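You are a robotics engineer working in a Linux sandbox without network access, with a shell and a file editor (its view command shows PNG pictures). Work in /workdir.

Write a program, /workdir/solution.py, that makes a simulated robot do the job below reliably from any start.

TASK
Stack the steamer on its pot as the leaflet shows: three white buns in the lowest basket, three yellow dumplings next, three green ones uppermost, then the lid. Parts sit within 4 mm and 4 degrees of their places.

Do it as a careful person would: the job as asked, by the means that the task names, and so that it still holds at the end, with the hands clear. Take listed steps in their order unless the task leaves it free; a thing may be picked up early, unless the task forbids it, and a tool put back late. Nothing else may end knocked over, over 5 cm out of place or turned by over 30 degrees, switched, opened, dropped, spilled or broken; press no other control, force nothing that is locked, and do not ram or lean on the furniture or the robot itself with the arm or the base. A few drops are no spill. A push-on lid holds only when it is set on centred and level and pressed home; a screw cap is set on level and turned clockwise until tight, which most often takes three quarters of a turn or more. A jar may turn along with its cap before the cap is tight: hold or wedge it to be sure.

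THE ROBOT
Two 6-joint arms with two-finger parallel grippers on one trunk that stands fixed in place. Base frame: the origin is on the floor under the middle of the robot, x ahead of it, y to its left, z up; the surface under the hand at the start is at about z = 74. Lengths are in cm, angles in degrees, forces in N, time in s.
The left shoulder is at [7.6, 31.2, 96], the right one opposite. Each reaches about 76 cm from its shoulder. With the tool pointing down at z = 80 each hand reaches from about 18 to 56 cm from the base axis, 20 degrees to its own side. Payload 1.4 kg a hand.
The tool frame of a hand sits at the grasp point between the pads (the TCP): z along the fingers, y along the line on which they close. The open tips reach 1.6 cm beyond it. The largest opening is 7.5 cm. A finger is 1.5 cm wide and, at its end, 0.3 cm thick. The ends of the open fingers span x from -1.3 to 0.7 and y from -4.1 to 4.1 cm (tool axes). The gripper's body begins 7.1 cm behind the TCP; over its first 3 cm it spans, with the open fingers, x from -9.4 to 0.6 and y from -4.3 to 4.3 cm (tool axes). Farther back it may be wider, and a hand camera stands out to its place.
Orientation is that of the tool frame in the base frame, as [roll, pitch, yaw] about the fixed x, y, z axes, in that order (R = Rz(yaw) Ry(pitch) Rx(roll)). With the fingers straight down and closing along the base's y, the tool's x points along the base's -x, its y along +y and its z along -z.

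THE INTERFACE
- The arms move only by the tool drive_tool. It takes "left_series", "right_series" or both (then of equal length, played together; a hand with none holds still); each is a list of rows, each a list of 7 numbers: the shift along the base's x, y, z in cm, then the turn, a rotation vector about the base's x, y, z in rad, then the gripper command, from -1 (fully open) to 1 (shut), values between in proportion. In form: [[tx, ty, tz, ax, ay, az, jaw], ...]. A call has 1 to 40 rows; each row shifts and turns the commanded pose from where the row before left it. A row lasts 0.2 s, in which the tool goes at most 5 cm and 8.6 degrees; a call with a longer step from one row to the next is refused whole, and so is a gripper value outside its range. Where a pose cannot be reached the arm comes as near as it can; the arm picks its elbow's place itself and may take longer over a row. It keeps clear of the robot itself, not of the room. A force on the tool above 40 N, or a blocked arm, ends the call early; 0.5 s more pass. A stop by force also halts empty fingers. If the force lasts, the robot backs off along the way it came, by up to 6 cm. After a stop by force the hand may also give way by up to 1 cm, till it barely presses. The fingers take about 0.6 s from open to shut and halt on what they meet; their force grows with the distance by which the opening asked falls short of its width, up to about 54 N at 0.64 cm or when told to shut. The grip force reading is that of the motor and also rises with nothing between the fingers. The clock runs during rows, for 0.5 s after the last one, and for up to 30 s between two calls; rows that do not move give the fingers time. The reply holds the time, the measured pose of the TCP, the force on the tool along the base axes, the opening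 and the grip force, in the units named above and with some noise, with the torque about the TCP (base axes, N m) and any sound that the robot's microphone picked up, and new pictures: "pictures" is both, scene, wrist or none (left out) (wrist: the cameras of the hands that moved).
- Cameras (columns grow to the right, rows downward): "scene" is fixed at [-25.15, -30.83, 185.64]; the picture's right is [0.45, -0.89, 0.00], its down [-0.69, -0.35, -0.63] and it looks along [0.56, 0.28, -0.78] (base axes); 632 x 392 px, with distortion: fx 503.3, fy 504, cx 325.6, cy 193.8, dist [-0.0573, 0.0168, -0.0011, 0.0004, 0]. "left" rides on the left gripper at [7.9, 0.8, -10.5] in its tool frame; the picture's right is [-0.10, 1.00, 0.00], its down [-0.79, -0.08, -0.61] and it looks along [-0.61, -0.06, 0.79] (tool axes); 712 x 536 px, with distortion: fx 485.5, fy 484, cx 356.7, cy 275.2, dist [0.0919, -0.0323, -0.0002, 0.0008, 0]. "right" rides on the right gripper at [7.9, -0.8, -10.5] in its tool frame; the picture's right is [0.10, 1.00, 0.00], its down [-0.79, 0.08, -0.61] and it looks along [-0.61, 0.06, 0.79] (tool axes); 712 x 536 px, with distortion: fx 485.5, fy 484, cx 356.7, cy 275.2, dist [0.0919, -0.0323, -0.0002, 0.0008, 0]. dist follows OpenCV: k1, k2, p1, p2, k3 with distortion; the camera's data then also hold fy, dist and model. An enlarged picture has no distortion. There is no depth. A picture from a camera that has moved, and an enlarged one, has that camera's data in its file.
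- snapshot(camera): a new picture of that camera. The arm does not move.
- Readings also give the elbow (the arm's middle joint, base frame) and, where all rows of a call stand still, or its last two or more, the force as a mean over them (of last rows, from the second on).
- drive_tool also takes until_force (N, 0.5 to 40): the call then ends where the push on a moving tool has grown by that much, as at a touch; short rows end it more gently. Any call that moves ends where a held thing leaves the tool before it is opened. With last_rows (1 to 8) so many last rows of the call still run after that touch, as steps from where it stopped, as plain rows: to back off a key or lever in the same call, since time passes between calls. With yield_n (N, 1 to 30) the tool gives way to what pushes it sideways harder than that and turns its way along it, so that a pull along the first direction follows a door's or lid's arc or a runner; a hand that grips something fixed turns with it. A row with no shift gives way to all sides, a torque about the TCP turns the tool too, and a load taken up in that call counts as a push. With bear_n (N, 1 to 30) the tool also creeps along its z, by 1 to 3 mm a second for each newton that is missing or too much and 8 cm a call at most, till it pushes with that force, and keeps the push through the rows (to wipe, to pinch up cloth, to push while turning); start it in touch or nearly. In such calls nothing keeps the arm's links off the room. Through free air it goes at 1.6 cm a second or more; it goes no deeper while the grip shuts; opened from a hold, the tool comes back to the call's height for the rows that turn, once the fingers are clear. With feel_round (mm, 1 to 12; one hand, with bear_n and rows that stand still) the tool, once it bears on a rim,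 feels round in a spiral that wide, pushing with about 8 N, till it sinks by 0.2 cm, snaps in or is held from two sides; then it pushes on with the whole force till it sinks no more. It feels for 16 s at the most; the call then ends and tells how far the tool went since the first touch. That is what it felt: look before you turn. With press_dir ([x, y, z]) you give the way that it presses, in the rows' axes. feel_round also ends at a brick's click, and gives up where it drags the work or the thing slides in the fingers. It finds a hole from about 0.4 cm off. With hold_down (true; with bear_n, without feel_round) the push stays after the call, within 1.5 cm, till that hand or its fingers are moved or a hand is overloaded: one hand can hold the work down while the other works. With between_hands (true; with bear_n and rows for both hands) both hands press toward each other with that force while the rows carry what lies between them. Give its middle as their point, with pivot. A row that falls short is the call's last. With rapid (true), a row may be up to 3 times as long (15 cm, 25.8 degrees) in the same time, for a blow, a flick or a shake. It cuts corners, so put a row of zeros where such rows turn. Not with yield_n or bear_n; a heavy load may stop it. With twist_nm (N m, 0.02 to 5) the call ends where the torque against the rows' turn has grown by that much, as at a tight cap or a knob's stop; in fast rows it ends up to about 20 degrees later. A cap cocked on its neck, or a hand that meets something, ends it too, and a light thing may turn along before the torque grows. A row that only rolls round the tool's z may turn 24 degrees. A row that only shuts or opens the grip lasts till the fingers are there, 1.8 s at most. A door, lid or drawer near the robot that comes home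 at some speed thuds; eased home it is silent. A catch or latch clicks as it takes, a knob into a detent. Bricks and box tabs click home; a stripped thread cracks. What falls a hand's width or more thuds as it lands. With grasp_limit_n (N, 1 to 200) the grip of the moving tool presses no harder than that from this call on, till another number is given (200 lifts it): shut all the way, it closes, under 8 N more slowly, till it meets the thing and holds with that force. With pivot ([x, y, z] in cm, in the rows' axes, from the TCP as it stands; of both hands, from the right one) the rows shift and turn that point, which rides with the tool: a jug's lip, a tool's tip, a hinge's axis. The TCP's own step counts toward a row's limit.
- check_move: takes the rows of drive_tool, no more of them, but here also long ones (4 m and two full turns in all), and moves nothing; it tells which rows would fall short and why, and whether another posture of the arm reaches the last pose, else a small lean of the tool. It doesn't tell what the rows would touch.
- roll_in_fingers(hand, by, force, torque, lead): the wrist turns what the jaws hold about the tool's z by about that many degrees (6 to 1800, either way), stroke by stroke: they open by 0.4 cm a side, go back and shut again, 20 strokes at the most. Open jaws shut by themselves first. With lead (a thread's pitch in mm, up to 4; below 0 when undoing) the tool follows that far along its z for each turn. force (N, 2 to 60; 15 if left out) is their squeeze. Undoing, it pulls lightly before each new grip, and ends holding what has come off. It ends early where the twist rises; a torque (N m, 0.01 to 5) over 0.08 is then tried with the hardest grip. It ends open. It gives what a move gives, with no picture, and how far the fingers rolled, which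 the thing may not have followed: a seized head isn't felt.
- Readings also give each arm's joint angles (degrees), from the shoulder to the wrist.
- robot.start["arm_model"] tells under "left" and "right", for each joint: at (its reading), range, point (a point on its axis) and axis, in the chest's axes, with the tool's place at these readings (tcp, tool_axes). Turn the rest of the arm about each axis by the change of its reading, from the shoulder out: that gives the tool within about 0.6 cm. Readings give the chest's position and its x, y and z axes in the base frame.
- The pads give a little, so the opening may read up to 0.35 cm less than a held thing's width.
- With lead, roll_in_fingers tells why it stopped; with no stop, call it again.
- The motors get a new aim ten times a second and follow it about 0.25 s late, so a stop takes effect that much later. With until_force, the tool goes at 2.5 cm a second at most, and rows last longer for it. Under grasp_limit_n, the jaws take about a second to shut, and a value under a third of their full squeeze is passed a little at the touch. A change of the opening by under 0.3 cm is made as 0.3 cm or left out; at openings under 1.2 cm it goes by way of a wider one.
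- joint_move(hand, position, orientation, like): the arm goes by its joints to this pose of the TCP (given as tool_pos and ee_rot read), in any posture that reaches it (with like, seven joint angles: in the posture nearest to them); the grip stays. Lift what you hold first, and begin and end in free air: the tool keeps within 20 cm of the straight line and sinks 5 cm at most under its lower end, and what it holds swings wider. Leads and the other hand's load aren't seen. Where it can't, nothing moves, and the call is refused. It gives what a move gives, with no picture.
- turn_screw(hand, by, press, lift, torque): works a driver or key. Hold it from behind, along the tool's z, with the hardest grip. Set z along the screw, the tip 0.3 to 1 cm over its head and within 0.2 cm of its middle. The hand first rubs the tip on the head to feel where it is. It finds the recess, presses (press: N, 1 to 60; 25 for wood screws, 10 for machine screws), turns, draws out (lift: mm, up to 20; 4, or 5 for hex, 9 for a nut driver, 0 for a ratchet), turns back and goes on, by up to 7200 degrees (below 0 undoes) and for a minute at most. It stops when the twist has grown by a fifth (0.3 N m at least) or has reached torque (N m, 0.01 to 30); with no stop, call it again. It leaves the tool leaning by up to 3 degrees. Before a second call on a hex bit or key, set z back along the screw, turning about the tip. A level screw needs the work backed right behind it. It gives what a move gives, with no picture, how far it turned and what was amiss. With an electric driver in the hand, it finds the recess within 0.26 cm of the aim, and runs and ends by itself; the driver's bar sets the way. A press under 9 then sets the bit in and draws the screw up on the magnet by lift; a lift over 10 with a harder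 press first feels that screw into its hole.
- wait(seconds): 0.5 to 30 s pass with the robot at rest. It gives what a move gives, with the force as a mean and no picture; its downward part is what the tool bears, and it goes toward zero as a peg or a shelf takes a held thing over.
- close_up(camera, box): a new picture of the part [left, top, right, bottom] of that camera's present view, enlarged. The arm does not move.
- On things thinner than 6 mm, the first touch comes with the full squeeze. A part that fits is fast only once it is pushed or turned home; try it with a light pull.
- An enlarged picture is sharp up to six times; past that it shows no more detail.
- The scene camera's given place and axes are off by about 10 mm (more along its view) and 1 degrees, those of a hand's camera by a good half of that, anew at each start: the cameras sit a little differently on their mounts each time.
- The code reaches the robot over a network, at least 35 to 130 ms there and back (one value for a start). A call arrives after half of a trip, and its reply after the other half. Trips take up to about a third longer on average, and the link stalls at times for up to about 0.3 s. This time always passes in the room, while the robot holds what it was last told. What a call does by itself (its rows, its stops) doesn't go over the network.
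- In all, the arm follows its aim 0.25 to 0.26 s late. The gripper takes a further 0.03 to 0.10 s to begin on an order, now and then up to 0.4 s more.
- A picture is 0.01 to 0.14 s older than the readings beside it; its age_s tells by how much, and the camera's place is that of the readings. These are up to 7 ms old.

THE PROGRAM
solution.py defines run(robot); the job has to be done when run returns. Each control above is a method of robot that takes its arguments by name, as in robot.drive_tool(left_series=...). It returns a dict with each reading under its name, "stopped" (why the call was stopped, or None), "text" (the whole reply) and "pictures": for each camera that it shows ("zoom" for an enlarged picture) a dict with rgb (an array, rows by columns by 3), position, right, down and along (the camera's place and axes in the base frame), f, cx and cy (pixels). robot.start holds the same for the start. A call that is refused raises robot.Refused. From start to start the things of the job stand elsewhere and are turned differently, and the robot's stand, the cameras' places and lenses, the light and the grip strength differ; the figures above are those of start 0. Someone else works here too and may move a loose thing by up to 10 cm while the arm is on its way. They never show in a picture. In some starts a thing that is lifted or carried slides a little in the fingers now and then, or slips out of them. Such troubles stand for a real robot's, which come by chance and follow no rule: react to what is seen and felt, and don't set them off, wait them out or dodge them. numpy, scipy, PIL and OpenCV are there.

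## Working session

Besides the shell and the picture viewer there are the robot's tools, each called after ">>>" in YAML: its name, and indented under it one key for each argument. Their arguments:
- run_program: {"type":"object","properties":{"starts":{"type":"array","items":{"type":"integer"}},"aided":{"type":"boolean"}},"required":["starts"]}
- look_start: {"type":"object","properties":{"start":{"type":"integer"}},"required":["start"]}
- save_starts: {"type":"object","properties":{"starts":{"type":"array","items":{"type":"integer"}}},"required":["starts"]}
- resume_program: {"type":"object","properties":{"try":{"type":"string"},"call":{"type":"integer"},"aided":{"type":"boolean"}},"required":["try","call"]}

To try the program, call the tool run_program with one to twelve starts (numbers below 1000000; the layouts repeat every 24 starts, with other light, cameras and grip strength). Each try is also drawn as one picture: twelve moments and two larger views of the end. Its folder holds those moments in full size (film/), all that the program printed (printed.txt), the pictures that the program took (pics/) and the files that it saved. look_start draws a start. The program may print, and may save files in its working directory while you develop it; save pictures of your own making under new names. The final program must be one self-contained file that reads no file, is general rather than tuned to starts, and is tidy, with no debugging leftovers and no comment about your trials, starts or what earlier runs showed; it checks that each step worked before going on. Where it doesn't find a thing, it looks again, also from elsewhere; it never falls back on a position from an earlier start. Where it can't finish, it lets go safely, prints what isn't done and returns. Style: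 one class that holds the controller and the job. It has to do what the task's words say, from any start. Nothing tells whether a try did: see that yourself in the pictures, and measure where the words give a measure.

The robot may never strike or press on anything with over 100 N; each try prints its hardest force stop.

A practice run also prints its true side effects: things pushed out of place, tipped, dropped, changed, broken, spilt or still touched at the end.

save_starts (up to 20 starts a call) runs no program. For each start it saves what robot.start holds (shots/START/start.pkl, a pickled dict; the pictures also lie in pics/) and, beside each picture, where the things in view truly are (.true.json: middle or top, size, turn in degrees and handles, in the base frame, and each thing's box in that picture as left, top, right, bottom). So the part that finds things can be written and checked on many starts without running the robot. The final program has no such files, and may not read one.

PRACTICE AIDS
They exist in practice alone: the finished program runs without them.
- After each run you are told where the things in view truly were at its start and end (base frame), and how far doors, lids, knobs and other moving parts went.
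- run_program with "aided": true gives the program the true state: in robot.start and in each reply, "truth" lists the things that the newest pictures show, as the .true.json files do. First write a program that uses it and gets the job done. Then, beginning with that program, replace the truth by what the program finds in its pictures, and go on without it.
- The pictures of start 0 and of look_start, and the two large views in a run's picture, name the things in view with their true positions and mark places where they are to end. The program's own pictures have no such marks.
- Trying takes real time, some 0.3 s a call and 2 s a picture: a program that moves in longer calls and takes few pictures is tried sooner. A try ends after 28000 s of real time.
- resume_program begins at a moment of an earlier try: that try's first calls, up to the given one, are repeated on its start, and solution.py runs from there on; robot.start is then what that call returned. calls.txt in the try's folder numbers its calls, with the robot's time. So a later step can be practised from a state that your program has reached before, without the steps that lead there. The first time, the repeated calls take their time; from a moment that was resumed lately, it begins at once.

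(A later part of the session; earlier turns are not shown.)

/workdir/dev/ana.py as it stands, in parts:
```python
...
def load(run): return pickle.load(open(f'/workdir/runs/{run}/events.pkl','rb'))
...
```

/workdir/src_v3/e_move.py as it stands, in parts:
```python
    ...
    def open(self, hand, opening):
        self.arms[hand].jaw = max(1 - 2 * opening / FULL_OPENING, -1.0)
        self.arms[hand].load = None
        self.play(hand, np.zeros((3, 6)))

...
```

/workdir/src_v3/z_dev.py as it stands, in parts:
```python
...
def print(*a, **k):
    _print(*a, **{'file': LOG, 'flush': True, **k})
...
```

>>> run_program:
  starts: [0,1,2,3,4,5,6,7,8,9,10,12]
  aided: true

```text
start 0: the program ran to its end; ended at 605 s after 523 calls; force stops 0; side effects: st shumai1 broken; picture: runs/025_start0/film.png
truly, at the start (base frame, cm): steamer pot middle [63.3, 3.9, 77.0], turned -135.0 degrees; steamer basket middle [71.9, 37.6, 76.9], turned -135.0 degrees; pork bun middle [60.1, 21.7, 76.9], turned -96.0 degrees; pork bun middle [41.0, 12.0, 76.9], turned 104.0 degrees; pork bun middle [54.2, 16.0, 76.9], turned -16.0 degrees; steamer basket middle [80.5, 16.2, 76.9], turned -124.0 degrees; shumai dumpling middle [35.1, 6.3, 76.8], turned -176.0 degrees; shumai dumpling middle [58.8, 29.0, 76.8], turned -136.0 degrees; shumai dumpling middle [48.2, 10.3, 76.8], turned 64.0 degrees; steamer basket middle [46.4, -15.9, 76.9], turned -70.0 degrees; cabbage dumpling middle [52.8, 23.3, 76.8], turned -56.0 degrees; cabbage dumpling middle [42.3, 4.7, 76.8], turned 144.0 degrees; cabbage dumpling middle [46.9, 17.6, 76.8], turned 24.0 degrees; steamer lid middle [27.6, -7.6, 76.9], turned -133.0 degrees; dumpling board middle [49.1, 15.4, 74.6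], turned -136.0 degrees
truly, at the end (base frame, cm): steamer pot middle [63.3, 3.9, 77.0], turned -135.0 degrees; steamer basket middle [71.9, 37.6, 76.9], turned -135.0 degrees; pork bun middle [60.1, 21.7, 76.9], turned -96.0 degrees; pork bun middle [41.0, 12.0, 76.9], turned 104.0 degrees; pork bun middle [54.2, 16.0, 76.9], turned -16.0 degrees; steamer basket middle [80.5, 16.2, 76.9], turned -124.0 degrees; shumai dumpling middle [35.0, 6.5, 76.8], turned -179.0 degrees; shumai dumpling middle [58.7, 29.1, 76.8], turned -136.0 degrees; shumai dumpling middle [48.2, 9.9, 76.8], turned 63.0 degrees; steamer basket middle [46.4, -15.9, 76.9], turned -70.0 degrees; cabbage dumpling middle [52.8, 23.3, 76.8], turned -56.0 degrees; cabbage dumpling middle [42.3, 4.7, 76.8], turned 144.0 degrees; steamer lid middle [27.6, -7.6, 76.9], turned -133.0 degrees; dumpling board middle [49.1, 15.4, 74.6], turned -136.0 degrees; knurled nut middle [20.5, -48.8, 74.7], turned -135.0 degrees; dough ramp middle [17.7, -62.2, 76.9], turned -135.0 degrees
calls 523 clock 605.2 cpu 24

start 1: the program ran to its end; ended at 614 s after 531 calls; force stops 0; side effects: st shumai1 broken; st shumai2 broken; picture: runs/025_start1/film.png
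truly, at the start (base frame, cm): steamer pot middle [63.3, 3.9, 77.0], turned -135.0 degrees; steamer basket middle [73.8, 38.1, 76.9], turned -141.0 degrees; pork bun middle [61.4, 23.5, 76.9], turned -98.0 degrees; pork bun middle [42.0, 14.3, 76.9], turned 102.0 degrees; pork bun middle [55.3, 18.0, 76.9], turned -18.0 degrees; steamer basket middle [80.6, 16.4, 76.9], turned -136.0 degrees; shumai dumpling middle [36.0, 8.7, 76.8], turned -178.0 degrees; shumai dumpling middle [60.2, 30.9, 76.8], turned -138.0 degrees; shumai dumpling middle [49.3, 12.5, 76.8], turned 62.0 degrees; steamer basket middle [49.0, -12.2, 76.9], turned -95.0 degrees; cabbage dumpling middle [54.2, 25.3, 76.8], turned -58.0 degrees; cabbage dumpling middle [43.2, 6.9, 76.8], turned 142.0 degrees; cabbage dumpling middle [48.1, 19.8, 76.8], turned 22.0 degrees; steamer lid middle [30.2, -7.6, 76.9], turned -135.0 degrees; dumpling board middle [50.2, 17.5, 74.6], turned -138.0 degrees; knurled nut middle [15.7, -44.0, 74.7], turned -135.0 degrees
truly, at the end (base frame, cm): steamer pot middle [63.3, 3.9, 77.0], turned -135.0 degrees; steamer basket middle [73.8, 38.1, 76.9], turned -141.0 degrees; pork bun middle [61.4, 23.5, 76.9], turned -98.0 degrees; pork bun middle [42.0, 14.3, 76.9], turned 102.0 degrees; pork bun middle [55.3, 18.0, 76.9], turned -18.0 degrees; steamer basket middle [80.6, 16.4, 76.9], turned -136.0 degrees; shumai dumpling middle [36.0, 8.5, 76.8], turned 180.0 degrees; shumai dumpling middle [60.4, 30.7, 76.8], turned -130.0 degrees; shumai dumpling middle [49.2, 12.5, 76.8], turned 61.0 degrees; steamer basket middle [49.0, -12.2, 76.9], turned -95.0 degrees; cabbage dumpling middle [54.1, 25.3, 76.8], turned -58.0 degrees; cabbage dumpling middle [43.2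, 6.9, 76.8], turned 142.0 degrees; cabbage dumpling middle [48.1, 19.8, 76.8], turned 22.0 degrees; steamer lid middle [30.2, -7.6, 76.9], turned -135.0 degrees; dumpling board middle [50.2, 17.5, 74.6], turned -138.0 degrees; knurled nut middle [15.7, -44.0, 74.7], turned -135.0 degrees
calls 531 clock 613.5 cpu 25

start 2: the program ran to its end; ended at 591 s after 526 calls; force stops 0; side effects: st shumai1 broken; picture: runs/025_start2/film.png
truly, at the start (base frame, cm): steamer pot middle [63.3, 3.9, 77.0], turned -135.0 degrees; steamer basket middle [74.3, 38.6, 76.9], turned -136.0 degrees; pork bun middle [61.6, 23.4, 76.9], turned -96.0 degrees; pork bun middle [42.5, 13.8, 76.9], turned 104.0 degrees; pork bun middle [55.7, 17.8, 76.9], turned -16.0 degrees; steamer basket middle [80.1, 15.5, 76.9], turned -135.0 degrees; shumai dumpling middle [36.6, 8.2, 76.8], turned -176.0 degrees; shumai dumpling middle [60.3, 30.8, 76.8], turned -136.0 degrees; shumai dumpling middle [49.8, 12.1, 76.8], turned 64.0 degrees; steamer basket middle [47.8, -14.8, 76.9], turned -96.0 degrees; cabbage dumpling middle [54.4, 25.1, 76.8], turned -56.0 degrees; cabbage dumpling middle [43.8, 6.5, 76.8], turned 144.0 degrees; cabbage dumpling middle [48.5, 19.5, 76.8], turned 24.0 degrees; steamer lid middle [29.3, -7.3, 76.9], turned -129.0 degrees; dumpling board middle [50.6, 17.2, 74.6], turned -136.0 degrees
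truly, at the end (base frame, cm): steamer pot middle [63.3, 3.9, 77.0], turned -135.0 degrees; steamer basket middle [74.3, 38.6, 76.9], turned -136.0 degrees; pork bun middle [61.6, 23.4, 76.9], turned -96.0 degrees; pork bun middle [42.5, 13.8, 76.9], turned 104.0 degrees; steamer basket middle [80.1, 15.5, 76.9], turned -135.0 degrees; shumai dumpling middle [36.8, 8.0, 76.8], turned -180.0 degrees; shumai dumpling middle [49.5, 12.2, 76.8], turned 64.0 degrees; steamer basket middle [47.8, -14.8, 76.9], turned -96.0 degrees; cabbage dumpling middle [54.4, 25.1, 76.8], turned -56.0 degrees; cabbage dumpling middle [43.8, 6.5, 76.8], turned 144.0 degrees; cabbage dumpling middle [48.5, 19.5, 76.8], turned 24.0 degrees; steamer lid middle [29.3, -7.3, 76.9], turned -129.0 degrees; dumpling board middle [50.6, 17.2, 74.6], turned -136.0 degrees
calls 526 clock 591.3 cpu 23

start 3: the program ran to its end; ended at 578 s after 525 calls; force stops 0; side effects: st shumai1 broken; picture: runs/025_start3/film.png
truly, at the start (base frame, cm): steamer pot middle [63.3, 3.9, 77.0], turned -135.0 degrees; steamer basket middle [75.1, 40.1, 76.9], turned -137.0 degrees; pork bun middle [61.9, 22.7, 76.9], turned -95.0 degrees; pork bun middle [43.0, 12.6, 76.9], turned 105.0 degrees; pork bun middle [56.1, 16.9, 76.9], turned -15.0 degrees; steamer basket middle [79.0, 20.0, 76.9], turned -138.0 degrees; shumai dumpling middle [37.2, 6.8, 76.8], turned -175.0 degrees; shumai dumpling middle [60.4, 30.0, 76.8], turned -135.0 degrees; shumai dumpling middle [50.3, 11.1, 76.8], turned 65.0 degrees; steamer basket middle [46.4, -16.3, 76.9], turned -82.0 degrees; cabbage dumpling middle [54.6, 24.2, 76.8], turned -55.0 degrees; cabbage dumpling middle [44.5, 5.3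, 76.8], turned 145.0 degrees; cabbage dumpling middle [48.8, 18.4, 76.8], turned 25.0 degrees; steamer lid middle [26.2, -9.6, 76.9], turned -131.0 degrees; dumpling board middle [51.0, 16.2, 74.6], turned -135.0 degrees; knurled nut middle [15.7, -44.0, 74.7], turned -135.0 degrees
truly, at the end (base frame, cm): steamer pot middle [63.3, 3.9, 77.0], turned -135.0 degrees; steamer basket middle [75.1, 40.1, 76.9], turned -137.0 degrees; pork bun middle [61.9, 22.7, 76.9], turned -95.0 degrees; pork bun middle [43.0, 12.6, 76.9], turned 105.0 degrees; pork bun middle [56.1, 16.9, 76.9], turned -15.0 degrees; steamer basket middle [79.0, 20.0, 76.9], turned -138.0 degrees; shumai dumpling middle [37.1, 6.4, 76.8], turned -174.0 degrees; shumai dumpling middle [60.1, 30.0, 76.8], turned -126.0 degrees; shumai dumpling middle [50.3, 11.3, 76.8], turned 68.0 degrees; steamer basket middle [46.4, -16.3, 76.9], turned -82.0 degrees; cabbage dumpling middle [54.6, 24.2, 76.8], turned -55.0 degrees; cabbage dumpling middle [44.5, 5.3, 76.8], turned 145.0 degrees; cabbage dumpling middle [48.8, 18.4, 76.8], turned 25.0 degrees; steamer lid middle [26.2, -9.6, 76.9], turned -131.0 degrees; dumpling board middle [51.0, 16.2, 74.6], turned -135.0 degrees; knurled nut middle [15.7, -44.0, 74.7], turned -135.0 degrees
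calls 525 clock 577.9 cpu 24

start 4: the program ran to its end; ended at 456 s after 401 calls; force stops 0; side effects: st shumai1 broken; st shumai2 broken; picture: runs/025_start4/film.png
truly, at the start (base frame, cm): steamer pot middle [63.3, 3.9, 77.0], turned -135.0 degrees; steamer basket middle [74.6, 38.5, 76.9], turned -140.0 degrees; pork bun middle [59.3, 22.8, 76.9], turned -94.0 degrees; pork bun middle [40.6, 12.2, 76.9], turned 106.0 degrees; pork bun middle [53.6, 16.8, 76.9], turned -14.0 degrees; steamer basket middle [80.6, 17.4, 76.9], turned -122.0 degrees; shumai dumpling middle [35.0, 6.3, 76.8], turned -174.0 degrees; shumai dumpling middle [57.6, 30.0, 76.8], turned -134.0 degrees; shumai dumpling middle [48.0, 10.9, 76.8], turned 66.0 degrees; steamer basket middle [49.0, -12.2, 76.9], turned -95.0 degrees; cabbage dumpling middle [52.0, 24.1, 76.8], turned -54.0 degrees; cabbage dumpling middle [42.3, 4.9, 76.8], turned 146.0 degrees; cabbage dumpling middle [46.3, 18.1, 76.8], turned 26.0 degrees; steamer lid middle [30.2, -7.6, 76.9], turned -135.0 degrees; dumpling board middle [48.5, 16.0, 74.6], turned -134.0 degrees
truly, at the end (base frame, cm): steamer pot middle [63.3, 3.9, 77.0], turned -135.0 degrees; steamer basket middle [74.6, 38.5, 76.9], turned -140.0 degrees; pork bun middle [59.3, 22.8, 76.9], turned -94.0 degrees; pork bun middle [40.6, 12.2, 76.9], turned 106.0 degrees; pork bun middle [53.6, 16.8, 76.9], turned -14.0 degrees; steamer basket middle [80.6, 17.4, 76.9], turned -122.0 degrees; shumai dumpling middle [35.1, 6.6, 76.8], turned -167.0 degrees; shumai dumpling middle [56.0, 27.6, 76.8], turned -134.0 degrees; shumai dumpling middle [48.1, 10.8, 76.8], turned 66.0 degrees; steamer basket middle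 [49.0, -12.2, 76.9], turned -95.0 degrees; cabbage dumpling middle [52.0, 24.1, 76.8], turned -54.0 degrees; cabbage dumpling middle [42.3, 4.9, 76.8], turned 146.0 degrees; cabbage dumpling middle [46.3, 18.1, 76.8], turned 26.0 degrees; steamer lid middle [30.2, -7.6, 76.9], turned -135.0 degrees; dumpling board middle [48.5, 16.0, 74.6], turned -134.0 degrees
calls 401 clock 455.6 cpu 24

start 5: the program ran to its end; ended at 632 s after 527 calls; force stops 0; side effects: st shumai1 broken; st shumai2 broken; picture: runs/025_start5/film.png
truly, at the start (base frame, cm): steamer pot middle [63.3, 3.9, 77.0], turned -135.0 degrees; steamer basket middle [74.8, 38.0, 76.9], turned -137.0 degrees; pork bun middle [60.9, 22.3, 76.9], turned -95.0 degrees; pork bun middle [42.0, 12.3, 76.9], turned 105.0 degrees; pork bun middle [55.1, 16.5, 76.9], turned -15.0 degrees; steamer basket middle [81.3, 19.4, 76.9], turned -113.0 degrees; shumai dumpling middle [36.1, 6.5, 76.8], turned -175.0 degrees; shumai dumpling middle [59.5, 29.6, 76.8], turned -135.0 degrees; shumai dumpling middle [49.2, 10.7, 76.8], turned 65.0 degrees; steamer basket middle [47.8, -13.6, 76.9], turned -71.0 degrees; cabbage dumpling middle [53.6, 23.8, 76.8], turned -55.0 degrees; cabbage dumpling middle [43.4, 5.0, 76.8], turned 145.0 degrees; cabbage dumpling middle [47.8, 18.0, 76.8], turned 25.0 degrees; steamer lid middle [26.3, -9.2, 76.9], turned -135.0 degrees; dumpling board middle [50.0, 15.8, 74.6], turned -135.0 degrees
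truly, at the end (base frame, cm): steamer pot middle [63.3, 3.9, 77.0], turned -135.0 degrees; steamer basket middle [74.8, 38.0, 76.9], turned -137.0 degrees; pork bun middle [60.9, 22.3, 76.9], turned -95.0 degrees; pork bun middle [42.0, 12.3, 76.9], turned 105.0 degrees; pork bun middle [55.1, 16.5, 76.9], turned -15.0 degrees; steamer basket middle [81.3, 19.4, 76.9], turned -113.0 degrees; shumai dumpling middle [36.2, 6.5, 76.8], turned -175.0 degrees; shumai dumpling middle [59.5, 29.6, 76.8], turned -135.0 degrees; shumai dumpling middle [49.2, 10.7, 76.8], turned 65.0 degrees; steamer basket middle [47.8, -13.6, 76.9], turned -71.0 degrees; cabbage dumpling middle [53.6, 23.8, 76.8], turned -55.0 degrees; cabbage dumpling middle [43.4, 5.0, 76.8], turned 145.0 degrees; cabbage dumpling middle [47.8, 18.0, 76.8], turned 25.0 degrees; steamer lid middle [26.3, -9.2, 76.9], turned -135.0 degrees; dumpling board middle [50.0, 15.8, 74.6], turned -135.0 degrees; knurled nut middle [15.7, -44.0, 74.7], turned -135.0 degrees
calls 527 clock 631.9 cpu 23

start 6: the program ran to its end; ended at 543 s after 489 calls; force stops 0; side effects: st shumai0 broken; st shumai1 broken; picture: runs/025_start6/film.png
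truly, at the start (base frame, cm): steamer pot middle [63.3, 3.9, 77.0], turned -135.0 degrees; steamer basket middle [75.3, 39.8, 76.9], turned -130.0 degrees; pork bun middle [61.3, 25.3, 76.9], turned -93.0 degrees; pork bun middle [42.7, 14.7, 76.9], turned 107.0 degrees; pork bun middle [55.7, 19.3, 76.9], turned -13.0 degrees; steamer basket middle [78.6, 17.2, 76.9], turned -137.0 degrees; shumai dumpling middle [37.1, 8.7, 76.8], turned -173.0 degrees; shumai dumpling middle [59.7, 32.5, 76.8], turned -133.0 degrees; shumai dumpling middle [50.1, 13.4, 76.8], turned 67.0 degrees; steamer basket middle [47.6, -13.4, 76.9], turned -113.0 degrees; cabbage dumpling middle [54.0, 26.6, 76.8], turned -53.0 degrees; cabbage dumpling middle [44.4, 7.4, 76.8], turned 147.0 degrees; cabbage dumpling middle [48.4, 20.6, 76.8], turned 27.0 degrees; steamer lid middle [27.7, -9.8, 76.9], turned -136.0 degrees
truly, at the end (base frame, cm): steamer pot middle [63.3, 3.9, 77.0], turned -135.0 degrees; steamer basket middle [75.3, 39.8, 76.9], turned -130.0 degrees; pork bun middle [61.3, 25.3, 76.9], turned -93.0 degrees; pork bun middle [42.7, 14.7, 76.9], turned 107.0 degrees; pork bun middle [55.7, 19.3, 76.9], turned -13.0 degrees; steamer basket middle [78.6, 17.2, 76.9], turned -137.0 degrees; shumai dumpling middle [37.1, 8.7, 76.8], turned -174.0 degrees; shumai dumpling middle [59.8, 32.4, 76.8], turned -138.0 degrees; shumai dumpling middle [50.2, 13.5, 76.8], turned 65.0 degrees; steamer basket middle [47.6, -13.4, 76.9], turned -113.0 degrees; cabbage dumpling middle [54.0, 26.6, 76.8], turned -53.0 degrees; cabbage dumpling middle [44.4, 7.4, 76.8], turned 147.0 degrees; cabbage dumpling middle [48.4, 20.6, 76.8], turned 27.0 degrees; steamer lid middle [27.7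, -9.8, 76.9], turned -136.0 degrees; dumpling board middle [50.6, 18.5, 74.6], turned -133.0 degrees
calls 489 clock 542.7 cpu 22

start 7: the program ran to its end; ended at 501 s after 425 calls; force stops 0; side effects: st shumai1 broken; picture: runs/025_start7/film.png
truly, at the start (base frame, cm): steamer pot middle [63.3, 3.9, 77.0], turned -135.0 degrees; steamer basket middle [74.2, 38.3, 76.9], turned -129.0 degrees; pork bun middle [61.9, 22.7, 76.9], turned -95.0 degrees; pork bun middle [43.0, 12.6, 76.9], turned 105.0 degrees; pork bun middle [56.1, 16.9, 76.9], turned -15.0 degrees; steamer basket middle [79.4, 18.2, 76.9], turned -115.0 degrees; shumai dumpling middle [37.2, 6.8, 76.8], turned -175.0 degrees; shumai dumpling middle [60.4, 30.0, 76.8], turned -135.0 degrees; shumai dumpling middle [50.3, 11.1, 76.8], turned 65.0 degrees; steamer basket middle [48.6, -15.0, 76.9], turned -88.0 degrees; cabbage dumpling middle [54.6, 24.2, 76.8], turned -55.0 degrees; cabbage dumpling middle [44.5, 5.3, 76.8], turned 145.0 degrees; cabbage dumpling middle [48.8, 18.4, 76.8], turned 25.0 degrees; steamer lid middle [29.5, -6.3, 76.9], turned -143.0 degrees; dumpling board middle [51.0, 16.2, 74.6], turned -135.0 degrees
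truly, at the end (base frame, cm): steamer pot middle [63.3, 3.9, 77.0], turned -135.0 degrees; steamer basket middle [74.2, 38.3, 76.9], turned -129.0 degrees; pork bun middle [61.9, 22.7, 76.9], turned -95.0 degrees; pork bun middle [43.0, 12.6, 76.9], turned 105.0 degrees; pork bun middle [56.1, 16.9, 76.9], turned -15.0 degrees; steamer basket middle [79.4, 18.2, 76.9], turned -115.0 degrees; shumai dumpling middle [37.2, 6.9, 76.8], turned -175.0 degrees; shumai dumpling middle [60.3, 30.1, 76.8], turned -138.0 degrees; shumai dumpling middle [50.2, 11.0, 76.8], turned 64.0 degrees; steamer basket middle [48.6, -15.0, 76.9], turned -88.0 degrees; cabbage dumpling middle [44.5, 5.3, 76.8], turned 145.0 degrees; cabbage dumpling middle [48.8, 18.4, 76.8], turned 25.0 degrees; steamer lid middle [29.5, -6.3, 76.9], turned -143.0 degrees; dumpling board middle [51.0, 16.2, 74.6], turned -135.0 degrees; knurled nut middle [15.7, -44.0, 74.7], turned -135.0 degrees; bearing block middle [11.5, -48.2, 75.6], turned -135.0 degrees
calls 425 clock 500.6 cpu 24

start 8: the program ran to its end; ended at 600 s after 532 calls; force stops 0; side effects: none; picture: runs/025_start8/film.png
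truly, at the start (base frame, cm): steamer pot middle [63.3, 3.9, 77.0], turned -135.0 degrees; steamer basket middle [74.5, 39.6, 76.9], turned -135.0 degrees; pork bun middle [61.6, 23.6, 76.9], turned -95.0 degrees; pork bun middle [42.6, 13.6, 76.9], turned 105.0 degrees; pork bun middle [55.7, 17.8, 76.9], turned -15.0 degrees; steamer basket middle [79.1, 18.8, 76.9], turned -124.0 degrees; shumai dumpling middle [36.8, 7.8, 76.8], turned -175.0 degrees; shumai dumpling middle [60.1, 30.9, 76.8], turned -135.0 degrees; shumai dumpling middle [49.9, 12.1, 76.8], turned 65.0 degrees; steamer basket middle [49.1, -13.2, 76.9], turned -79.0 degrees; cabbage dumpling middle [54.3, 25.1, 76.8], turned -55.0 degrees; cabbage dumpling middle [44.1, 6.3, 76.8], turned 145.0 degrees; cabbage dumpling middle [48.4, 19.3, 76.8], turned 25.0 degrees; steamer lid middle [27.9, -8.4, 76.9], turned -142.0 degrees; dumpling board middle [50.6, 17.1, 74.6], turned -135.0 degrees
truly, at the end (base frame, cm): steamer pot middle [63.3, 3.9, 77.0], turned -135.0 degrees; steamer basket middle [74.5, 39.6, 76.9], turned -135.0 degrees; pork bun middle [42.6, 13.6, 76.9], turned 105.0 degrees; steamer basket middle [79.1, 18.8, 76.9], turned -124.0 degrees; shumai dumpling middle [36.6, 7.9, 76.8], turned -175.0 degrees; shumai dumpling middle [49.7, 12.2, 76.8], turned 63.0 degrees; steamer basket middle [49.1, -13.2, 76.9], turned -79.0 degrees; cabbage dumpling middle [54.3, 25.1, 76.8], turned -55.0 degrees; cabbage dumpling middle [44.1, 6.3, 76.8], turned 145.0 degrees; cabbage dumpling middle [48.4, 19.3, 76.8], turned 25.0 degrees; steamer lid middle [27.9, -8.4, 76.9], turned -142.0 degrees; dumpling board middle [50.6, 17.1, 74.6], turned -135.0 degrees; knurled nut middle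 [20.5, -48.8, 74.7], turned -135.0 degrees; bearing block middle [11.5, -48.2, 75.6], turned -135.0 degrees; bearing block middle [16.3, -53.0, 75.6], turned -135.0 degrees; bridge bar middle [9.0, -54.0, 74.6], turned -135.0 degrees
calls 532 clock 599.7 cpu 23

start 9: the program ran to its end; ended at 628 s after 529 calls; force stops 0; side effects: st shumai0 broken; st shumai1 broken; st shumai2 broken; picture: runs/025_start9/film.png
truly, at the start (base frame, cm): steamer pot middle [63.3, 3.9, 77.0], turned -135.0 degrees; steamer basket middle [73.0, 36.3, 76.9], turned -139.0 degrees; pork bun middle [60.7, 22.9, 76.9], turned -96.0 degrees; pork bun middle [41.7, 13.0, 76.9], turned 104.0 degrees; pork bun middle [54.8, 17.2, 76.9], turned -16.0 degrees; steamer basket middle [79.4, 18.2, 76.9], turned -115.0 degrees; shumai dumpling middle [35.8, 7.3, 76.8], turned -176.0 degrees; shumai dumpling middle [59.3, 30.2, 76.8], turned -136.0 degrees; shumai dumpling middle [49.0, 11.5, 76.8], turned 64.0 degrees; steamer basket middle [47.3, -15.7, 76.9], turned -97.0 degrees; cabbage dumpling middle [53.4, 24.5, 76.8], turned -56.0 degrees; cabbage dumpling middle [43.1, 5.7, 76.8], turned 144.0 degrees; cabbage dumpling middle [47.5, 18.8, 76.8], turned 24.0 degrees; steamer lid middle [27.7, -9.3, 76.9], turned -133.0 degrees; dumpling board middle [49.7, 16.5, 74.6], turned -136.0 degrees
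truly, at the end (base frame, cm): steamer pot middle [63.3, 3.9, 77.0], turned -135.0 degrees; steamer basket middle [73.0, 36.3, 76.9], turned -139.0 degrees; pork bun middle [60.7, 22.9, 76.9], turned -96.0 degrees; pork bun middle [41.7, 13.0, 76.9], turned 104.0 degrees; pork bun middle [54.8, 17.2, 76.9], turned -16.0 degrees; steamer basket middle [79.4, 18.2, 76.9], turned -115.0 degrees; shumai dumpling middle [35.8, 7.7, 76.8], turned -175.0 degrees; shumai dumpling middle [59.3, 30.3, 76.8], turned -135.0 degrees; shumai dumpling middle [49.0, 11.5, 76.8], turned 65.0 degrees; steamer basket middle [47.3, -15.7, 76.9], turned -97.0 degrees; cabbage dumpling middle [53.4, 24.5, 76.8], turned -56.0 degrees; cabbage dumpling middle [43.1, 5.7, 76.8], turned 144.0 degrees; cabbage dumpling middle [47.5, 18.8, 76.8], turned 24.0 degrees; steamer lid middle [27.7, -9.3, 76.9], turned -133.0 degrees; dumpling board middle [49.7, 16.5, 74.6], turned -136.0 degrees; knurled nut middle [15.7, -44.0, 74.7], turned -135.0 degrees
calls 529 clock 628.1 cpu 24

start 10: the program ran to its end; ended at 608 s after 531 calls; force stops 0; side effects: st shumai2 broken; picture: runs/025_start10/film.png
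truly, at the start (base frame, cm): steamer pot middle [63.3, 3.9, 77.0], turned -135.0 degrees; steamer basket middle [74.5, 40.1, 76.9], turned -136.0 degrees; pork bun middle [61.1, 22.1, 76.9], turned -96.0 degrees; pork bun middle [42.0, 12.5, 76.9], turned 104.0 degrees; pork bun middle [55.2, 16.5, 76.9], turned -16.0 degrees; steamer basket middle [81.1, 21.7, 76.9], turned -133.0 degrees; shumai dumpling middle [36.1, 6.8, 76.8], turned -176.0 degrees; shumai dumpling middle [59.8, 29.5, 76.8], turned -136.0 degrees; shumai dumpling middle [49.2, 10.8, 76.8], turned 64.0 degrees; steamer basket middle [48.9, -13.3, 76.9], turned -97.0 degrees; cabbage dumpling middle [53.8, 23.8, 76.8], turned -56.0 degrees; cabbage dumpling middle [43.3, 5.1, 76.8], turned 144.0 degrees; cabbage dumpling middle [47.9, 18.1, 76.8], turned 24.0 degrees; steamer lid middle [29.1, -7.0, 76.9], turned -130.0 degrees; dumpling board middle [50.1, 15.9, 74.6], turned -136.0 degrees
truly, at the end (base frame, cm): steamer pot middle [63.3, 3.9, 77.0], turned -135.0 degrees; steamer basket middle [74.5, 40.1, 76.9], turned -136.0 degrees; pork bun middle [61.1, 22.1, 76.9], turned -96.0 degrees; pork bun middle [42.0, 12.5, 76.9], turned 104.0 degrees; pork bun middle [55.2, 16.5, 76.9], turned -16.0 degrees; steamer basket middle [81.1, 21.7, 76.9], turned -133.0 degrees; shumai dumpling middle [36.5, 6.1, 76.8], turned -178.0 degrees; shumai dumpling middle [59.9, 29.1, 76.8], turned -137.0 degrees; shumai dumpling middle [49.2, 10.5, 76.8], turned 65.0 degrees; steamer basket middle [48.9, -13.3, 76.9], turned -97.0 degrees; cabbage dumpling middle [53.8, 23.8, 76.8], turned -56.0 degrees; cabbage dumpling middle [43.3, 5.1, 76.8], turned 144.0 degrees; cabbage dumpling middle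 [47.9, 18.1, 76.8], turned 24.0 degrees; steamer lid middle [29.1, -7.0, 76.9], turned -130.0 degrees; dumpling board middle [50.1, 15.9, 74.6], turned -136.0 degrees; knurled nut middle [15.7, -44.0, 74.7], turned -135.0 degrees
calls 531 clock 608.4 cpu 25

start 12: the program ran to its end; ended at 579 s after 528 calls; force stops 0; side effects: st shumai1 broken; st shumai2 broken; picture: runs/025_start12/film.png
truly, at the start (base frame, cm): steamer pot middle [63.3, 3.9, 77.0], turned -135.0 degrees; steamer basket middle [74.2, 38.4, 76.9], turned -144.0 degrees; pork bun middle [61.2, 23.9, 76.9], turned -96.0 degrees; pork bun middle [42.2, 14.1, 76.9], turned 104.0 degrees; pork bun middle [55.3, 18.2, 76.9], turned -16.0 degrees; steamer basket middle [80.5, 16.2, 76.9], turned -131.0 degrees; shumai dumpling middle [36.3, 8.4, 76.8], turned -176.0 degrees; shumai dumpling middle [59.8, 31.2, 76.8], turned -136.0 degrees; shumai dumpling middle [49.4, 12.5, 76.8], turned 64.0 degrees; steamer basket middle [48.6, -14.2, 76.9], turned -90.0 degrees; cabbage dumpling middle [53.9, 25.5, 76.8], turned -56.0 degrees; cabbage dumpling middle [43.5, 6.8, 76.8], turned 144.0 degrees; cabbage dumpling middle [48.1, 19.8, 76.8], turned 24.0 degrees; steamer lid middle [29.1, -8.3, 76.9], turned -136.0 degrees; dumpling board middle [50.2, 17.6, 74.6], turned -136.0 degrees; knurled nut middle [15.7, -44.0, 74.7], turned -135.0 degrees
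truly, at the end (base frame, cm): steamer pot middle [63.3, 3.9, 77.0], turned -135.0 degrees; steamer basket middle [74.2, 38.4, 76.9], turned -144.0 degrees; pork bun middle [61.2, 23.9, 76.9], turned -96.0 degrees; pork bun middle [42.2, 14.1, 76.9], turned 104.0 degrees; pork bun middle [55.3, 18.2, 76.9], turned -16.0 degrees; steamer basket middle [80.5, 16.2, 76.9], turned -131.0 degrees; shumai dumpling middle [36.0, 8.5, 76.8], turned -175.0 degrees; shumai dumpling middle [59.9, 31.2, 76.8], turned -137.0 degrees; shumai dumpling middle [49.7, 12.5, 76.8], turned 64.0 degrees; steamer basket middle [48.6, -14.2, 76.9], turned -90.0 degrees; cabbage dumpling middle [53.9, 25.5, 76.8], turned -56.0 degrees; cabbage dumpling middle [43.5, 6.8, 76.8], turned 144.0 degrees; cabbage dumpling middle [48.1, 19.8, 76.8], turned 24.0 degrees; steamer lid middle [29.1, -8.3, 76.9], turned -136.0 degrees; dumpling board middle [50.2, 17.6, 74.6], turned -136.0 degrees
calls 528 clock 578.6 cpu 23
```

```bash
cd /workdir; cat > dev/gr3.py <<'EOF'
import pickle,sys,glob,numpy as np
R={}
for d in sorted(glob.glob(f'/workdir/runs/{sys.argv[1]}_*')):
    out=pickle.load(open(d+'/grips.pkl','rb'))
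    for s in sorted({o[0] for o in out}):
        C=[c for k,c in out if k==s]
        R.setdefault(s,[]).append(d[-3:].lstrip('rt').ljust(3)+' '.join('%d:%d%s'%(round(c[-1][0]*100)%100 if c[-1][0]>=3 else round(c[-1][0]*100)-300,round(c[-1][1]),'!'*any(x[2] for x in c)) for c in C))
for s in sorted(R):
    for l in R[s]: print(s,l)
EOF
python dev/gr3.py 025; python - <<'EOF'
import pickle,glob,numpy as np
A={0:[],1:[],2:[],3:[]}
for d in sorted(glob.glob('/workdir/runs/025_*')):
    air=pickle.load(open(d+'/air.pkl','rb'))
    for i,(w,t,x) in enumerate(air):
        if i>=4:
            for h in x: A[i%4].append((*h,t-air[i-1][1]))
for k in A:
    a=np.array(A[k]); print(k,np.percentile(a,[0,1,5,25,50,75,95,99,100],axis=0).T.round(2))
EOF
```

```text
D 0  41:1! 23:2 23:2 26:2! 37:1! 39:0! 41:1! 41:1! 26:1! 37:1! 39:1! 41:1! 41:0! 41:0 41:0 41:0 41:0 41:0 41:0 41:0 41:0 41:0 41:0 41:0 41:0 41:0 41:0 41:0 41:0 41:0 41:0 41:0 41:0 41:0 41:0 41:0
D 3  41:2! 25:2! 38:2! 41:1! 38:0! 38:0 38:0 38:0 38:0 38:0 38:0 38:0 38:0 38:0 38:0 38:0 38:0 38:0 38:0 38:0 38:0 38:0 38:0 38:0 38:0 38:0 38:0 38:0 38:0 38:0 38:0 38:0 38:0 38:0 38:0 38:0
D 6  25:2! 38:1! 30:2 38:0! 38:0 38:0 38:0 38:0 38:0 38:0 38:0 38:0 38:0 38:0 38:0 38:0 38:0 38:0 38:0 38:0 38:0 38:0 38:0 38:0 38:0 38:0 38:0 38:0 38:0 38:0 38:0 38:0 38:0 38:0 38:0 38:0
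D 8  40:0 40:1 38:0 38:0 38:0 38:0 38:0 38:0 38:0 38:0 38:0 38:0 38:0 37:0 37:0 37:0 37:0 37:0 37:0 37:0 37:0 35:0 35:0 44:0 44:0 44:0 44:0 44:0 44:0 44:0 42:0 42:0 40:0 40:0 40:0 40:0
E 0  43:1 45:1 48:0 21:2 43:1 45:1 48:1 12:3 45:1 45:0 6:4 45:0 6:4 21:2 1:5 43:1 45:1 45:1 48:0 6:5 48:1 50:1 19:2 19:2 4:4 45:1 45:1 12:2 43:1 45:1 48:1 17:2 17:3 17:3 48:1 12:3
E 3  50:0 50:1 44:1 44:1 47:1 47:1 50:1 50:1 44:1 10:4 53:1 44:1 44:1 47:1 50:1 25:2 47:1 10:4 44:1 44:1 47:1 50:1 50:1 41:1 7:4 47:1 50:0 50:1 53:1 7:4 50:0 50:1 44:1 44:1 47:1 47:1
E 6  41:1 43:0 43:1 -19:8 33:1 -30:1 17:1 17:1 20:1 12:1 15:1 17:2 20:1 20:1 12:1 15:2 -14:4 -24:5 -17:4 17:1 17:1 20:0 20:0 15:2 17:1 17:1 20:1 20:0 12:1 15:1 17:1 20:1 20:1 12:1 17:0 17:1
E 8  47:0 47:0 13:3 46:1 47:1 47:1 49:1 -25:6 17:1 19:1 20:1 13:2 17:1 19:1 20:1 20:0 13:1 17:1 19:1 20:1 20:1 22:0 24:1 17:1 19:1 20:0 22:1 13:1 17:1 -7:3 24:0 17:1 19:0 -5:3 17:0 19:1
F 0  34:1 37:0 39:1 26:2 12:3 43:1 37:2 39:1 39:2 41:0 32:1 34:1 37:1 39:1 41:1 32:1 34:2 37:0 39:0 4:4 -3:4 41:0 12:3 34:1 37:1 12:3 34:1 -3:5 39:1 6:4 37:0 39:1 41:1 41:1 32:1 -1:4
F 3  41:1 41:1 35:2 38:1 38:1 41:1 35:2 38:1 47:0 41:1 32:2 35:2 38:1 41:1 32:2 35:2 38:1 41:1 32:1 44:0 38:1 47:1 41:1 35:1 35:1 38:1 41:1 32:2 35:2 38:1 41:1 32:1 35:2 38:1 41:1 32:2
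F 6  41:1 33:2 35:1 38:1 41:1 33:1 35:1 38:1 41:0 33:1 35:1 38:1 41:1 43:1 22:3 35:1 38:1 48:1 41:1 43:1 35:1 38:1 41:1 43:0 -35:5
F 8  22:2 35:2 38:2 40:1 42:1 22:3 -7:5 37:1 38:1 38:1 40:1 33:1 35:2 37:1 38:1 40:1 31:1 35:1 37:1 1:4 33:1 -1:4 40:1 40:1 35:1 35:1 1:4 33:2 35:1 2:4 35:1 37:2 38:1 40:1 40:1 35:1
G 1  32:0! 32:0 32:0 32:0 32:0 32:0 32:0 32:0 32:0 32:0 32:0 32:0 32:0 32:0 32:0 32:0 32:0 32:0 32:0 32:0 32:0 32:0 32:0 32:0 32:0 32:0 32:0 32:0 32:0 32:0 32:0 32:0 32:0 32:0 32:0 32:0
G 10 22:1 33:1! 37:1! 37:1! 33:0 33:0 33:0 33:0 33:0 33:0 33:0 33:0 37:0 37:0 37:0 37:0 37:0 37:0 37:0 37:0 37:0 37:0 37:0 37:0 37:0 37:0 37:0 37:0 37:0 37:0 37:0 37:0 37:0 37:0 37:0 37:0
G 12 30:2! 30:2! 23:2! 38:1! 33:0! 33:0 33:1 34:0 34:1 34:1 34:0 36:0 36:0 36:0 36:0 36:0 36:0 36:0 36:0 36:0 36:0 36:0 36:0 36:0 36:0 36:0 36:0 36:0 36:0 36:0 36:0 36:0 36:0 36:0 36:0 36:0
G 2  28:2! 21:2! 35:2! 37:1! 19:3! 28:2! 30:1! 33:2! 36:1! 30:2! 30:2! 35:1! 36:1! 30:2! 26:2! 30:2! 30:2! 28:2! 30:2! 30:2! 35:2! 36:1! 30:2! 30:2! 35:2! 37:1! 30:2! 30:2! 33:1! 36:2! 30:1! 28:2! 21:3! 30:2! 26:2! 39:0!
G 4  20:2 33:1 34:1! 36:1 33:0!
G 5  37:1 30:0! 33:0 33:1 33:0 37:0 37:0 37:0 37:0 37:0 37:0 37:0 37:0 37:0 37:0 37:0 37:0 37:0 37:0 37:0 37:0 37:0 37:0 37:0 37:0 37:0 37:0 37:0 37:0 37:0 37:0 37:0 37:0 37:0 37:0 37:0
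G 7  17:2! 23:2! 33:1! 20:2! 27:2 27:2! 27:2! 27:1! 17:2! 23:1! 23:2! 23:2 20:2! 27:2! 27:2! 20:2! 27:2! 17:2! 23:2! 17:2 23:2 23:2 27:1! 17:2 20:2 33:1 37:1 17:2! 27:2 37:0! 37:0 37:0 37:0 37:0 37:0 37:0
G 9  30:2! 25:2! 36:1! 23:2! 36:2! 38:0 36:0 36:0 36:1 36:0 38:0 38:0 38:1 40:0 40:0 40:0 40:0 40:0 40:0 40:0 40:0 40:0 40:0 40:0 40:0 40:0 32:0 32:0 32:0 34:0 34:0 34:0 34:0 36:0 36:0 36:0
H 1  43:0 41:0! 41:0 41:0 23:0 23:1 43:0 43:0 43:0 43:0 26:1 45:0 26:1 45:0 45:0 45:0 45:0 45:0 45:0 28:0 26:4 43:0 43:0 43:0 23:0 43:0 43:0 43:0 43:0 43:0 43:0 43:0 26:1 45:0 45:0 45:0
H 10 48:0 44:1! 44:0! 44:0 44:0 44:0 44:0 44:0 44:0 44:0 44:0 44:0 44:0 44:0 44:0 44:0 44:0 44:0 44:0 44:0 44:0 44:0 26:0 26:1 44:0 44:0 26:1 48:0 48:0 48:0 26:0 48:0 48:0 48:0 48:0 48:0
H 12 38:0! 23:2 42:0 42:0 42:0 42:0 42:0 42:0 42:0 42:0 42:0 44:0 44:0 23:1 44:0 44:0 44:0 44:0 23:0 25:0 46:0 26:0 46:0 46:0 46:0 46:0 46:0 26:1 28:0 30:0 26:0 46:0 26:0 28:0 50:0 25:1
H 2  32:2 43:1 44:1 39:0! 30:0 42:0 23:1 23:0 44:0 44:0 25:1 28:1 47:0 47:0 28:0 44:0 28:1 50:0 23:1 23:0 44:0 26:1 46:0 46:0 28:0 29:4 37:0 46:0 46:0 46:0 46:0 28:1 47:0 47:0 47:0 47:0
H 4  42:1 46:1 46:1 47:1 49:0 15:2! 46:1 47:0 49:1 50:1 42:1 44:1 46:1 47:1 47:1 34:0! 46:0 46:0 26:1 28:1 30:0 28:4 46:0 26:1 22:1 23:1 42:0 23:0 44:0 44:0 44:0 44:0 44:0 44:0 25:1 46:0
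H 5  37:0! 27:0 27:0 50:0 23:0 23:0 43:0 23:0 23:0 43:0 43:0 27:1 46:0 46:0 27:0 27:0 23:2 43:0 43:0 23:0 23:1 23:0 43:0 43:0 43:0 23:1 23:0 46:0 27:0 27:0 27:0 46:0 46:0 27:0 46:0 27:0
H 7  -36:12!
H 9  32:4! 44:0 44:0 44:0 25:0 46:0 46:0 46:0 46:0 46:0 46:0 46:0 46:0 46:0 46:0 46:0 46:0 46:0 46:0 46:0 46:0 25:0 46:0 46:0 46:0 28:1 23:2 42:0 42:0 42:0 42:0 42:0 42:0 42:0 42:0 23:1
I 1  45:1 48:1 50:0 50:0 8:3 50:1 4:4 45:1 48:0 48:0 23:2 43:1 8:4 21:3 4:4 45:1 48:1 21:3 6:3 48:0 50:1 23:2 19:3 23:2 43:1 45:1 48:1 48:1 23:2 43:1 45:0 48:0 21:2 43:1 45:1 45:1
I 10 15:3 44:1 48:1 48:1 48:0 51:1 3:4 11:4 44:0 7:4 48:1 48:0 51:1 40:1 44:1 48:1 48:1 11:4 40:1 44:0 44:1 48:1 48:1 51:1 26:2 48:1 48:1 48:1 51:1 40:1 44:1 48:1 48:1 48:1 51:0 51:1
I 12 46:1 47:1 47:0 23:2 44:0 6:4 47:1 49:1 15:3 20:3 44:1 46:1 22:3 42:1 6:4 46:1 47:1 22:2 44:1 46:1 47:1 47:0 49:0 23:2 7:4 49:1 14:3 6:4 7:4 22:2 6:4 46:1 47:1 49:1 7:4 23:3
I 2  49:1 8:3 42:1 11:4 43:0 9:4 7:3 36:1 47:1 49:1 -17:15 -23:4 21:1 7:2 21:2 22:1 7:3 21:2 23:1 25:1 26:1 28:1 21:1 23:1 8:2 21:1 7:2 19:2 30:1 7:2 28:1 21:1 7:2 19:2 22:1 7:2
I 4  38:2 14:3 2:4 44:0 46:1 1:4 42:0 42:1 44:1 46:1 20:2 41:0 7:3 2:5 42:1 46:0 46:0 47:0 47:1 -2:5 18:2 6:4 47:1 47:1 15:3 46:1 47:1 47:1 23:2 46:1 46:1 47:0 49:0 33:9 47:1 49:0
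I 5  7:4 46:0 46:0 -19:5 0:4 43:1 17:2 14:3 0:4 14:3 -23:6 20:2 4:3 7:3 30:0 30:1 7:3 17:1 20:1 23:1 23:2 10:3 30:1 23:1 7:3 20:1 0:3 23:1 23:1 27:1 20:2 20:1 23:1 23:1 17:2 20:0
I 7  14:3 0:4 14:2 0:4 0:4 14:2 0:4 14:2 0:4 14:3 0:5 14:2 -19:6 4:3 17:1 20:1 4:3 23:1 17:1 20:1 23:1 7:2 30:1 20:1 23:1 17:2 20:2 20:1 23:1 17:2 20:1 20:1 23:1 23:1 17:2 20:1
I 9  44:1 7:4 7:4 13:3 44:1 46:1 49:1 49:1 23:2 46:1 15:3 46:1 46:1 -10:5 7:3 30:1 9:3 2:4 4:3 28:2 7:4 32:1 9:3 9:3 15:3 4:4 11:2 40:0 15:2 30:1 15:2 7:3 30:1 40:1 -42:4
0 [[4.09 4.09 4.09 4.09 4.1  4.1  4.11 4.11 4.11]
 [0.   0.   0.   0.   0.1  0.1  0.2  0.2  0.2 ]
 [0.8  0.8  0.8  1.   1.   1.   1.1  1.2  1.4 ]]
1 [[4.09 4.09 4.09 4.09 4.1  4.1  4.11 4.11 4.11]
 [0.   0.   0.   0.   0.1  0.1  0.1  0.2  0.2 ]
 [0.7  0.7  0.7  0.8  0.8  0.8  0.9  0.9  0.9 ]]
2 [[3.18 3.18 3.18 3.19 3.2  3.2  3.21 3.21 3.21]
 [0.   0.   0.   0.   0.1  0.1  0.1  0.2  0.3 ]
 [0.8  0.8  0.8  0.9  1.   1.   1.2  1.3  1.5 ]]
3 [[3.18 3.18 3.18 3.19 3.2  3.2  3.21 3.21 3.21]
 [0.   0.   0.   0.   0.1  0.1  0.2  0.2  0.2 ]
 [0.7  0.7  0.7  0.8  0.8  0.8  0.9  0.9  0.9 ]]
```

```bash
cd /workdir; sed -n '118,146p' runs/025_start0/calls.txt | cut -c1-150; tail -8 runs/025_start0/dev.log | cut -c1-150; python - <<'EOF'
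import pickle
start,EV=pickle.load(open('/workdir/runs/025_start0/events.pkl','rb'))
print([e[1] for e in EV if e[0]=='feel'][-60:])
start,EV=pickle.load(open('/workdir/runs/020_start0/events.pkl','rb'))
F={e[1] for e in EV if e[0]=='feel'}
import collections
c=collections.Counter((l.split()[2] if len(l.split())>2 else '',int(l.split()[0]) in F) for l in open('/workdir/runs/020_start0/calls.txt') if l[0].isdigit() or l.strip()[0].isdigit())
print(c.most_common(12)); print(start['text'] if 'text' in start else start.keys())
EOF
head -5 runs/020_start0/calls.txt
```

```text
118 133.2 s snapshot
119 137.0 s drive_tool
120 138.1 s wait
121 138.2 s snapshot
122 143.0 s drive_tool
123 163.1 s drive_tool
124 163.3 s check_move
125 167.5 s drive_tool
126 168.6 s wait
127 168.7 s snapshot
128 170.6 s drive_tool
129 172.8 s drive_tool
130 173.9 s wait
131 174.0 s snapshot
132 176.1 s drive_tool
133 177.9 s drive_tool
134 179.2 s drive_tool
135 180.3 s drive_tool
136 181.3 s drive_tool
137 181.9 s drive_tool
138 182.9 s drive_tool
139 184.1 s drive_tool
140 185.0 s drive_tool
141 185.8 s drive_tool
142 187.0 s drive_tool
143 187.9 s drive_tool
144 188.9 s drive_tool
145 189.9 s drive_tool
146 190.7 s drive_tool
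   settle 255 True 1 [-0.19  0.03 -0.75  0.66  1.57  0.28] -> [-0.09 -0.   -0.06  0.46  1.12  0.32]
   route l 0 0 0 ends [2.8 1.9] least 1.9
   look 371 l t438 8 | po 0.81/7 e[0. 0. 0.] tl0/0 | bu 0.94/3 e[-0.12 -0.34 -0.04] tl0/0 | gr 1.00/1 e[-0.   -0.29 -0.04] tl0/0 | sh 0.94/3 e[ 0.02 -
   settle 371 True 0 [ 0.15  0.03  0.04  0.19 -0.21  0.79] -> [ 0.15  0.03  0.04  0.19 -0.21  0.79]
   look 374 l t442 6 | po 0.84/5 e[0. 0. 0.] tl0/0 | bu 0.89/5 e[-0.12 -0.32 -0.04] tl0/0 | gr 0.91/0 e[-0.   -0.28 -0.05] tl0/0 | sh 0.97/3 e[ 0.02 -
   settleH 375 True 1 [ 0.27 -0.26  0.   -0.31 -0.29 -0.16] -> [ 0.01 -0.05  0.    0.21  0.36 -0.12]
   settle 376 True 1 [-0.3   0.28 -0.91  1.24  1.46 -0.09] -> [-0.03 -0.02 -0.04  0.28  0.46 -0.14]
END 523 605.2
[464, 465, 466, 467, 468, 469, 470, 471, 472, 473, 474, 475, 476, 477, 478, 479, 480, 481, 482, 483, 484, 485, 486, 487, 488, 489, 490, 491, 492, 493, 494, 495, 496, 497, 498, 499, 500, 501, 502, 503, 504, 505, 506, 507, 508, 509, 510, 511, 512, 513, 514, 515, 516, 517, 518, 519, 520, 521, 522, 523]
[(('s', True), 440), (('s', False), 315)]
clock: 0.0
left_tool_pos: [24.62, 48.4, 96.37]
left_ee_rot: [179.9, -1.1, -179.2]
left_wrist_force: [-0.2, -0.4, -0.4]
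left_torque: [-0.01, 0.02, 0.0]
left_gripper_width: 7.5
left_grip_force: 0.1
left_joint angles: [-38.3, 5.9, 0.0, 102.3, 72.7, 90.8, -37.5]
left_elbow: [9.69, 32.91, 122.3]
right_tool_pos: [32.11, -8.82, 96.67]
right_ee_rot: [179.9, 0.3, -179.0]
right_wrist_force: [0.7, 0.4, -1.1]
right_torque: [0.03, 0.01, 0.01]
right_gripper_width: 7.5
right_grip_force: 0.1
right_joint angles: [34.9, 21.9, 0.0, 81.4, 76.5, 90.1, 33.9]
right_elbow: [15.73, -23.2, 120.49]
chest position: [-0.0, 0.0, 95.99]
chest axes: [[1.0, 0.0, 0.0], [0.0, 1.0, 0.0], [0.0, 0.0, 1.0]]
1 1.6 s drive_tool
2 4.4 s drive_tool
3 7.9 s drive_tool
4 9.0 s wait
5 9.1 s snapshot
```

```bash
cd /workdir; cat > solution.py <<'EOF'
def run(robot):
    J=lambda w: max(1-2*w/7.5,-1)
    def show(r):
        t=r['clock']-show.t; show.t=r['clock']
        print('%.2f/%.1f|%.2f/%.1f(%.1f)%s'%(r['left_gripper_width'],r['left_grip_force'],r['right_gripper_width'],r['right_grip_force'],t,'!' if r['stopped'] else ''),end='  ')
    show.t=robot.start['clock']
    def go(w,z,**k):
        show(robot.drive_tool(left_series=[[0,0,0,0,0,0,J(w)]],right_series=[[0,0,z,0,0,0,J(w)]],**k))
    go(4.15,0); print()
    for i in range(14):
        go(3.4,1); show(robot.wait(seconds=0.5)); show(robot.wait(seconds=0.5)); go(4.15,-1); show(robot.wait(seconds=0.5)); print()
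EOF
```

```text
(no output)
```

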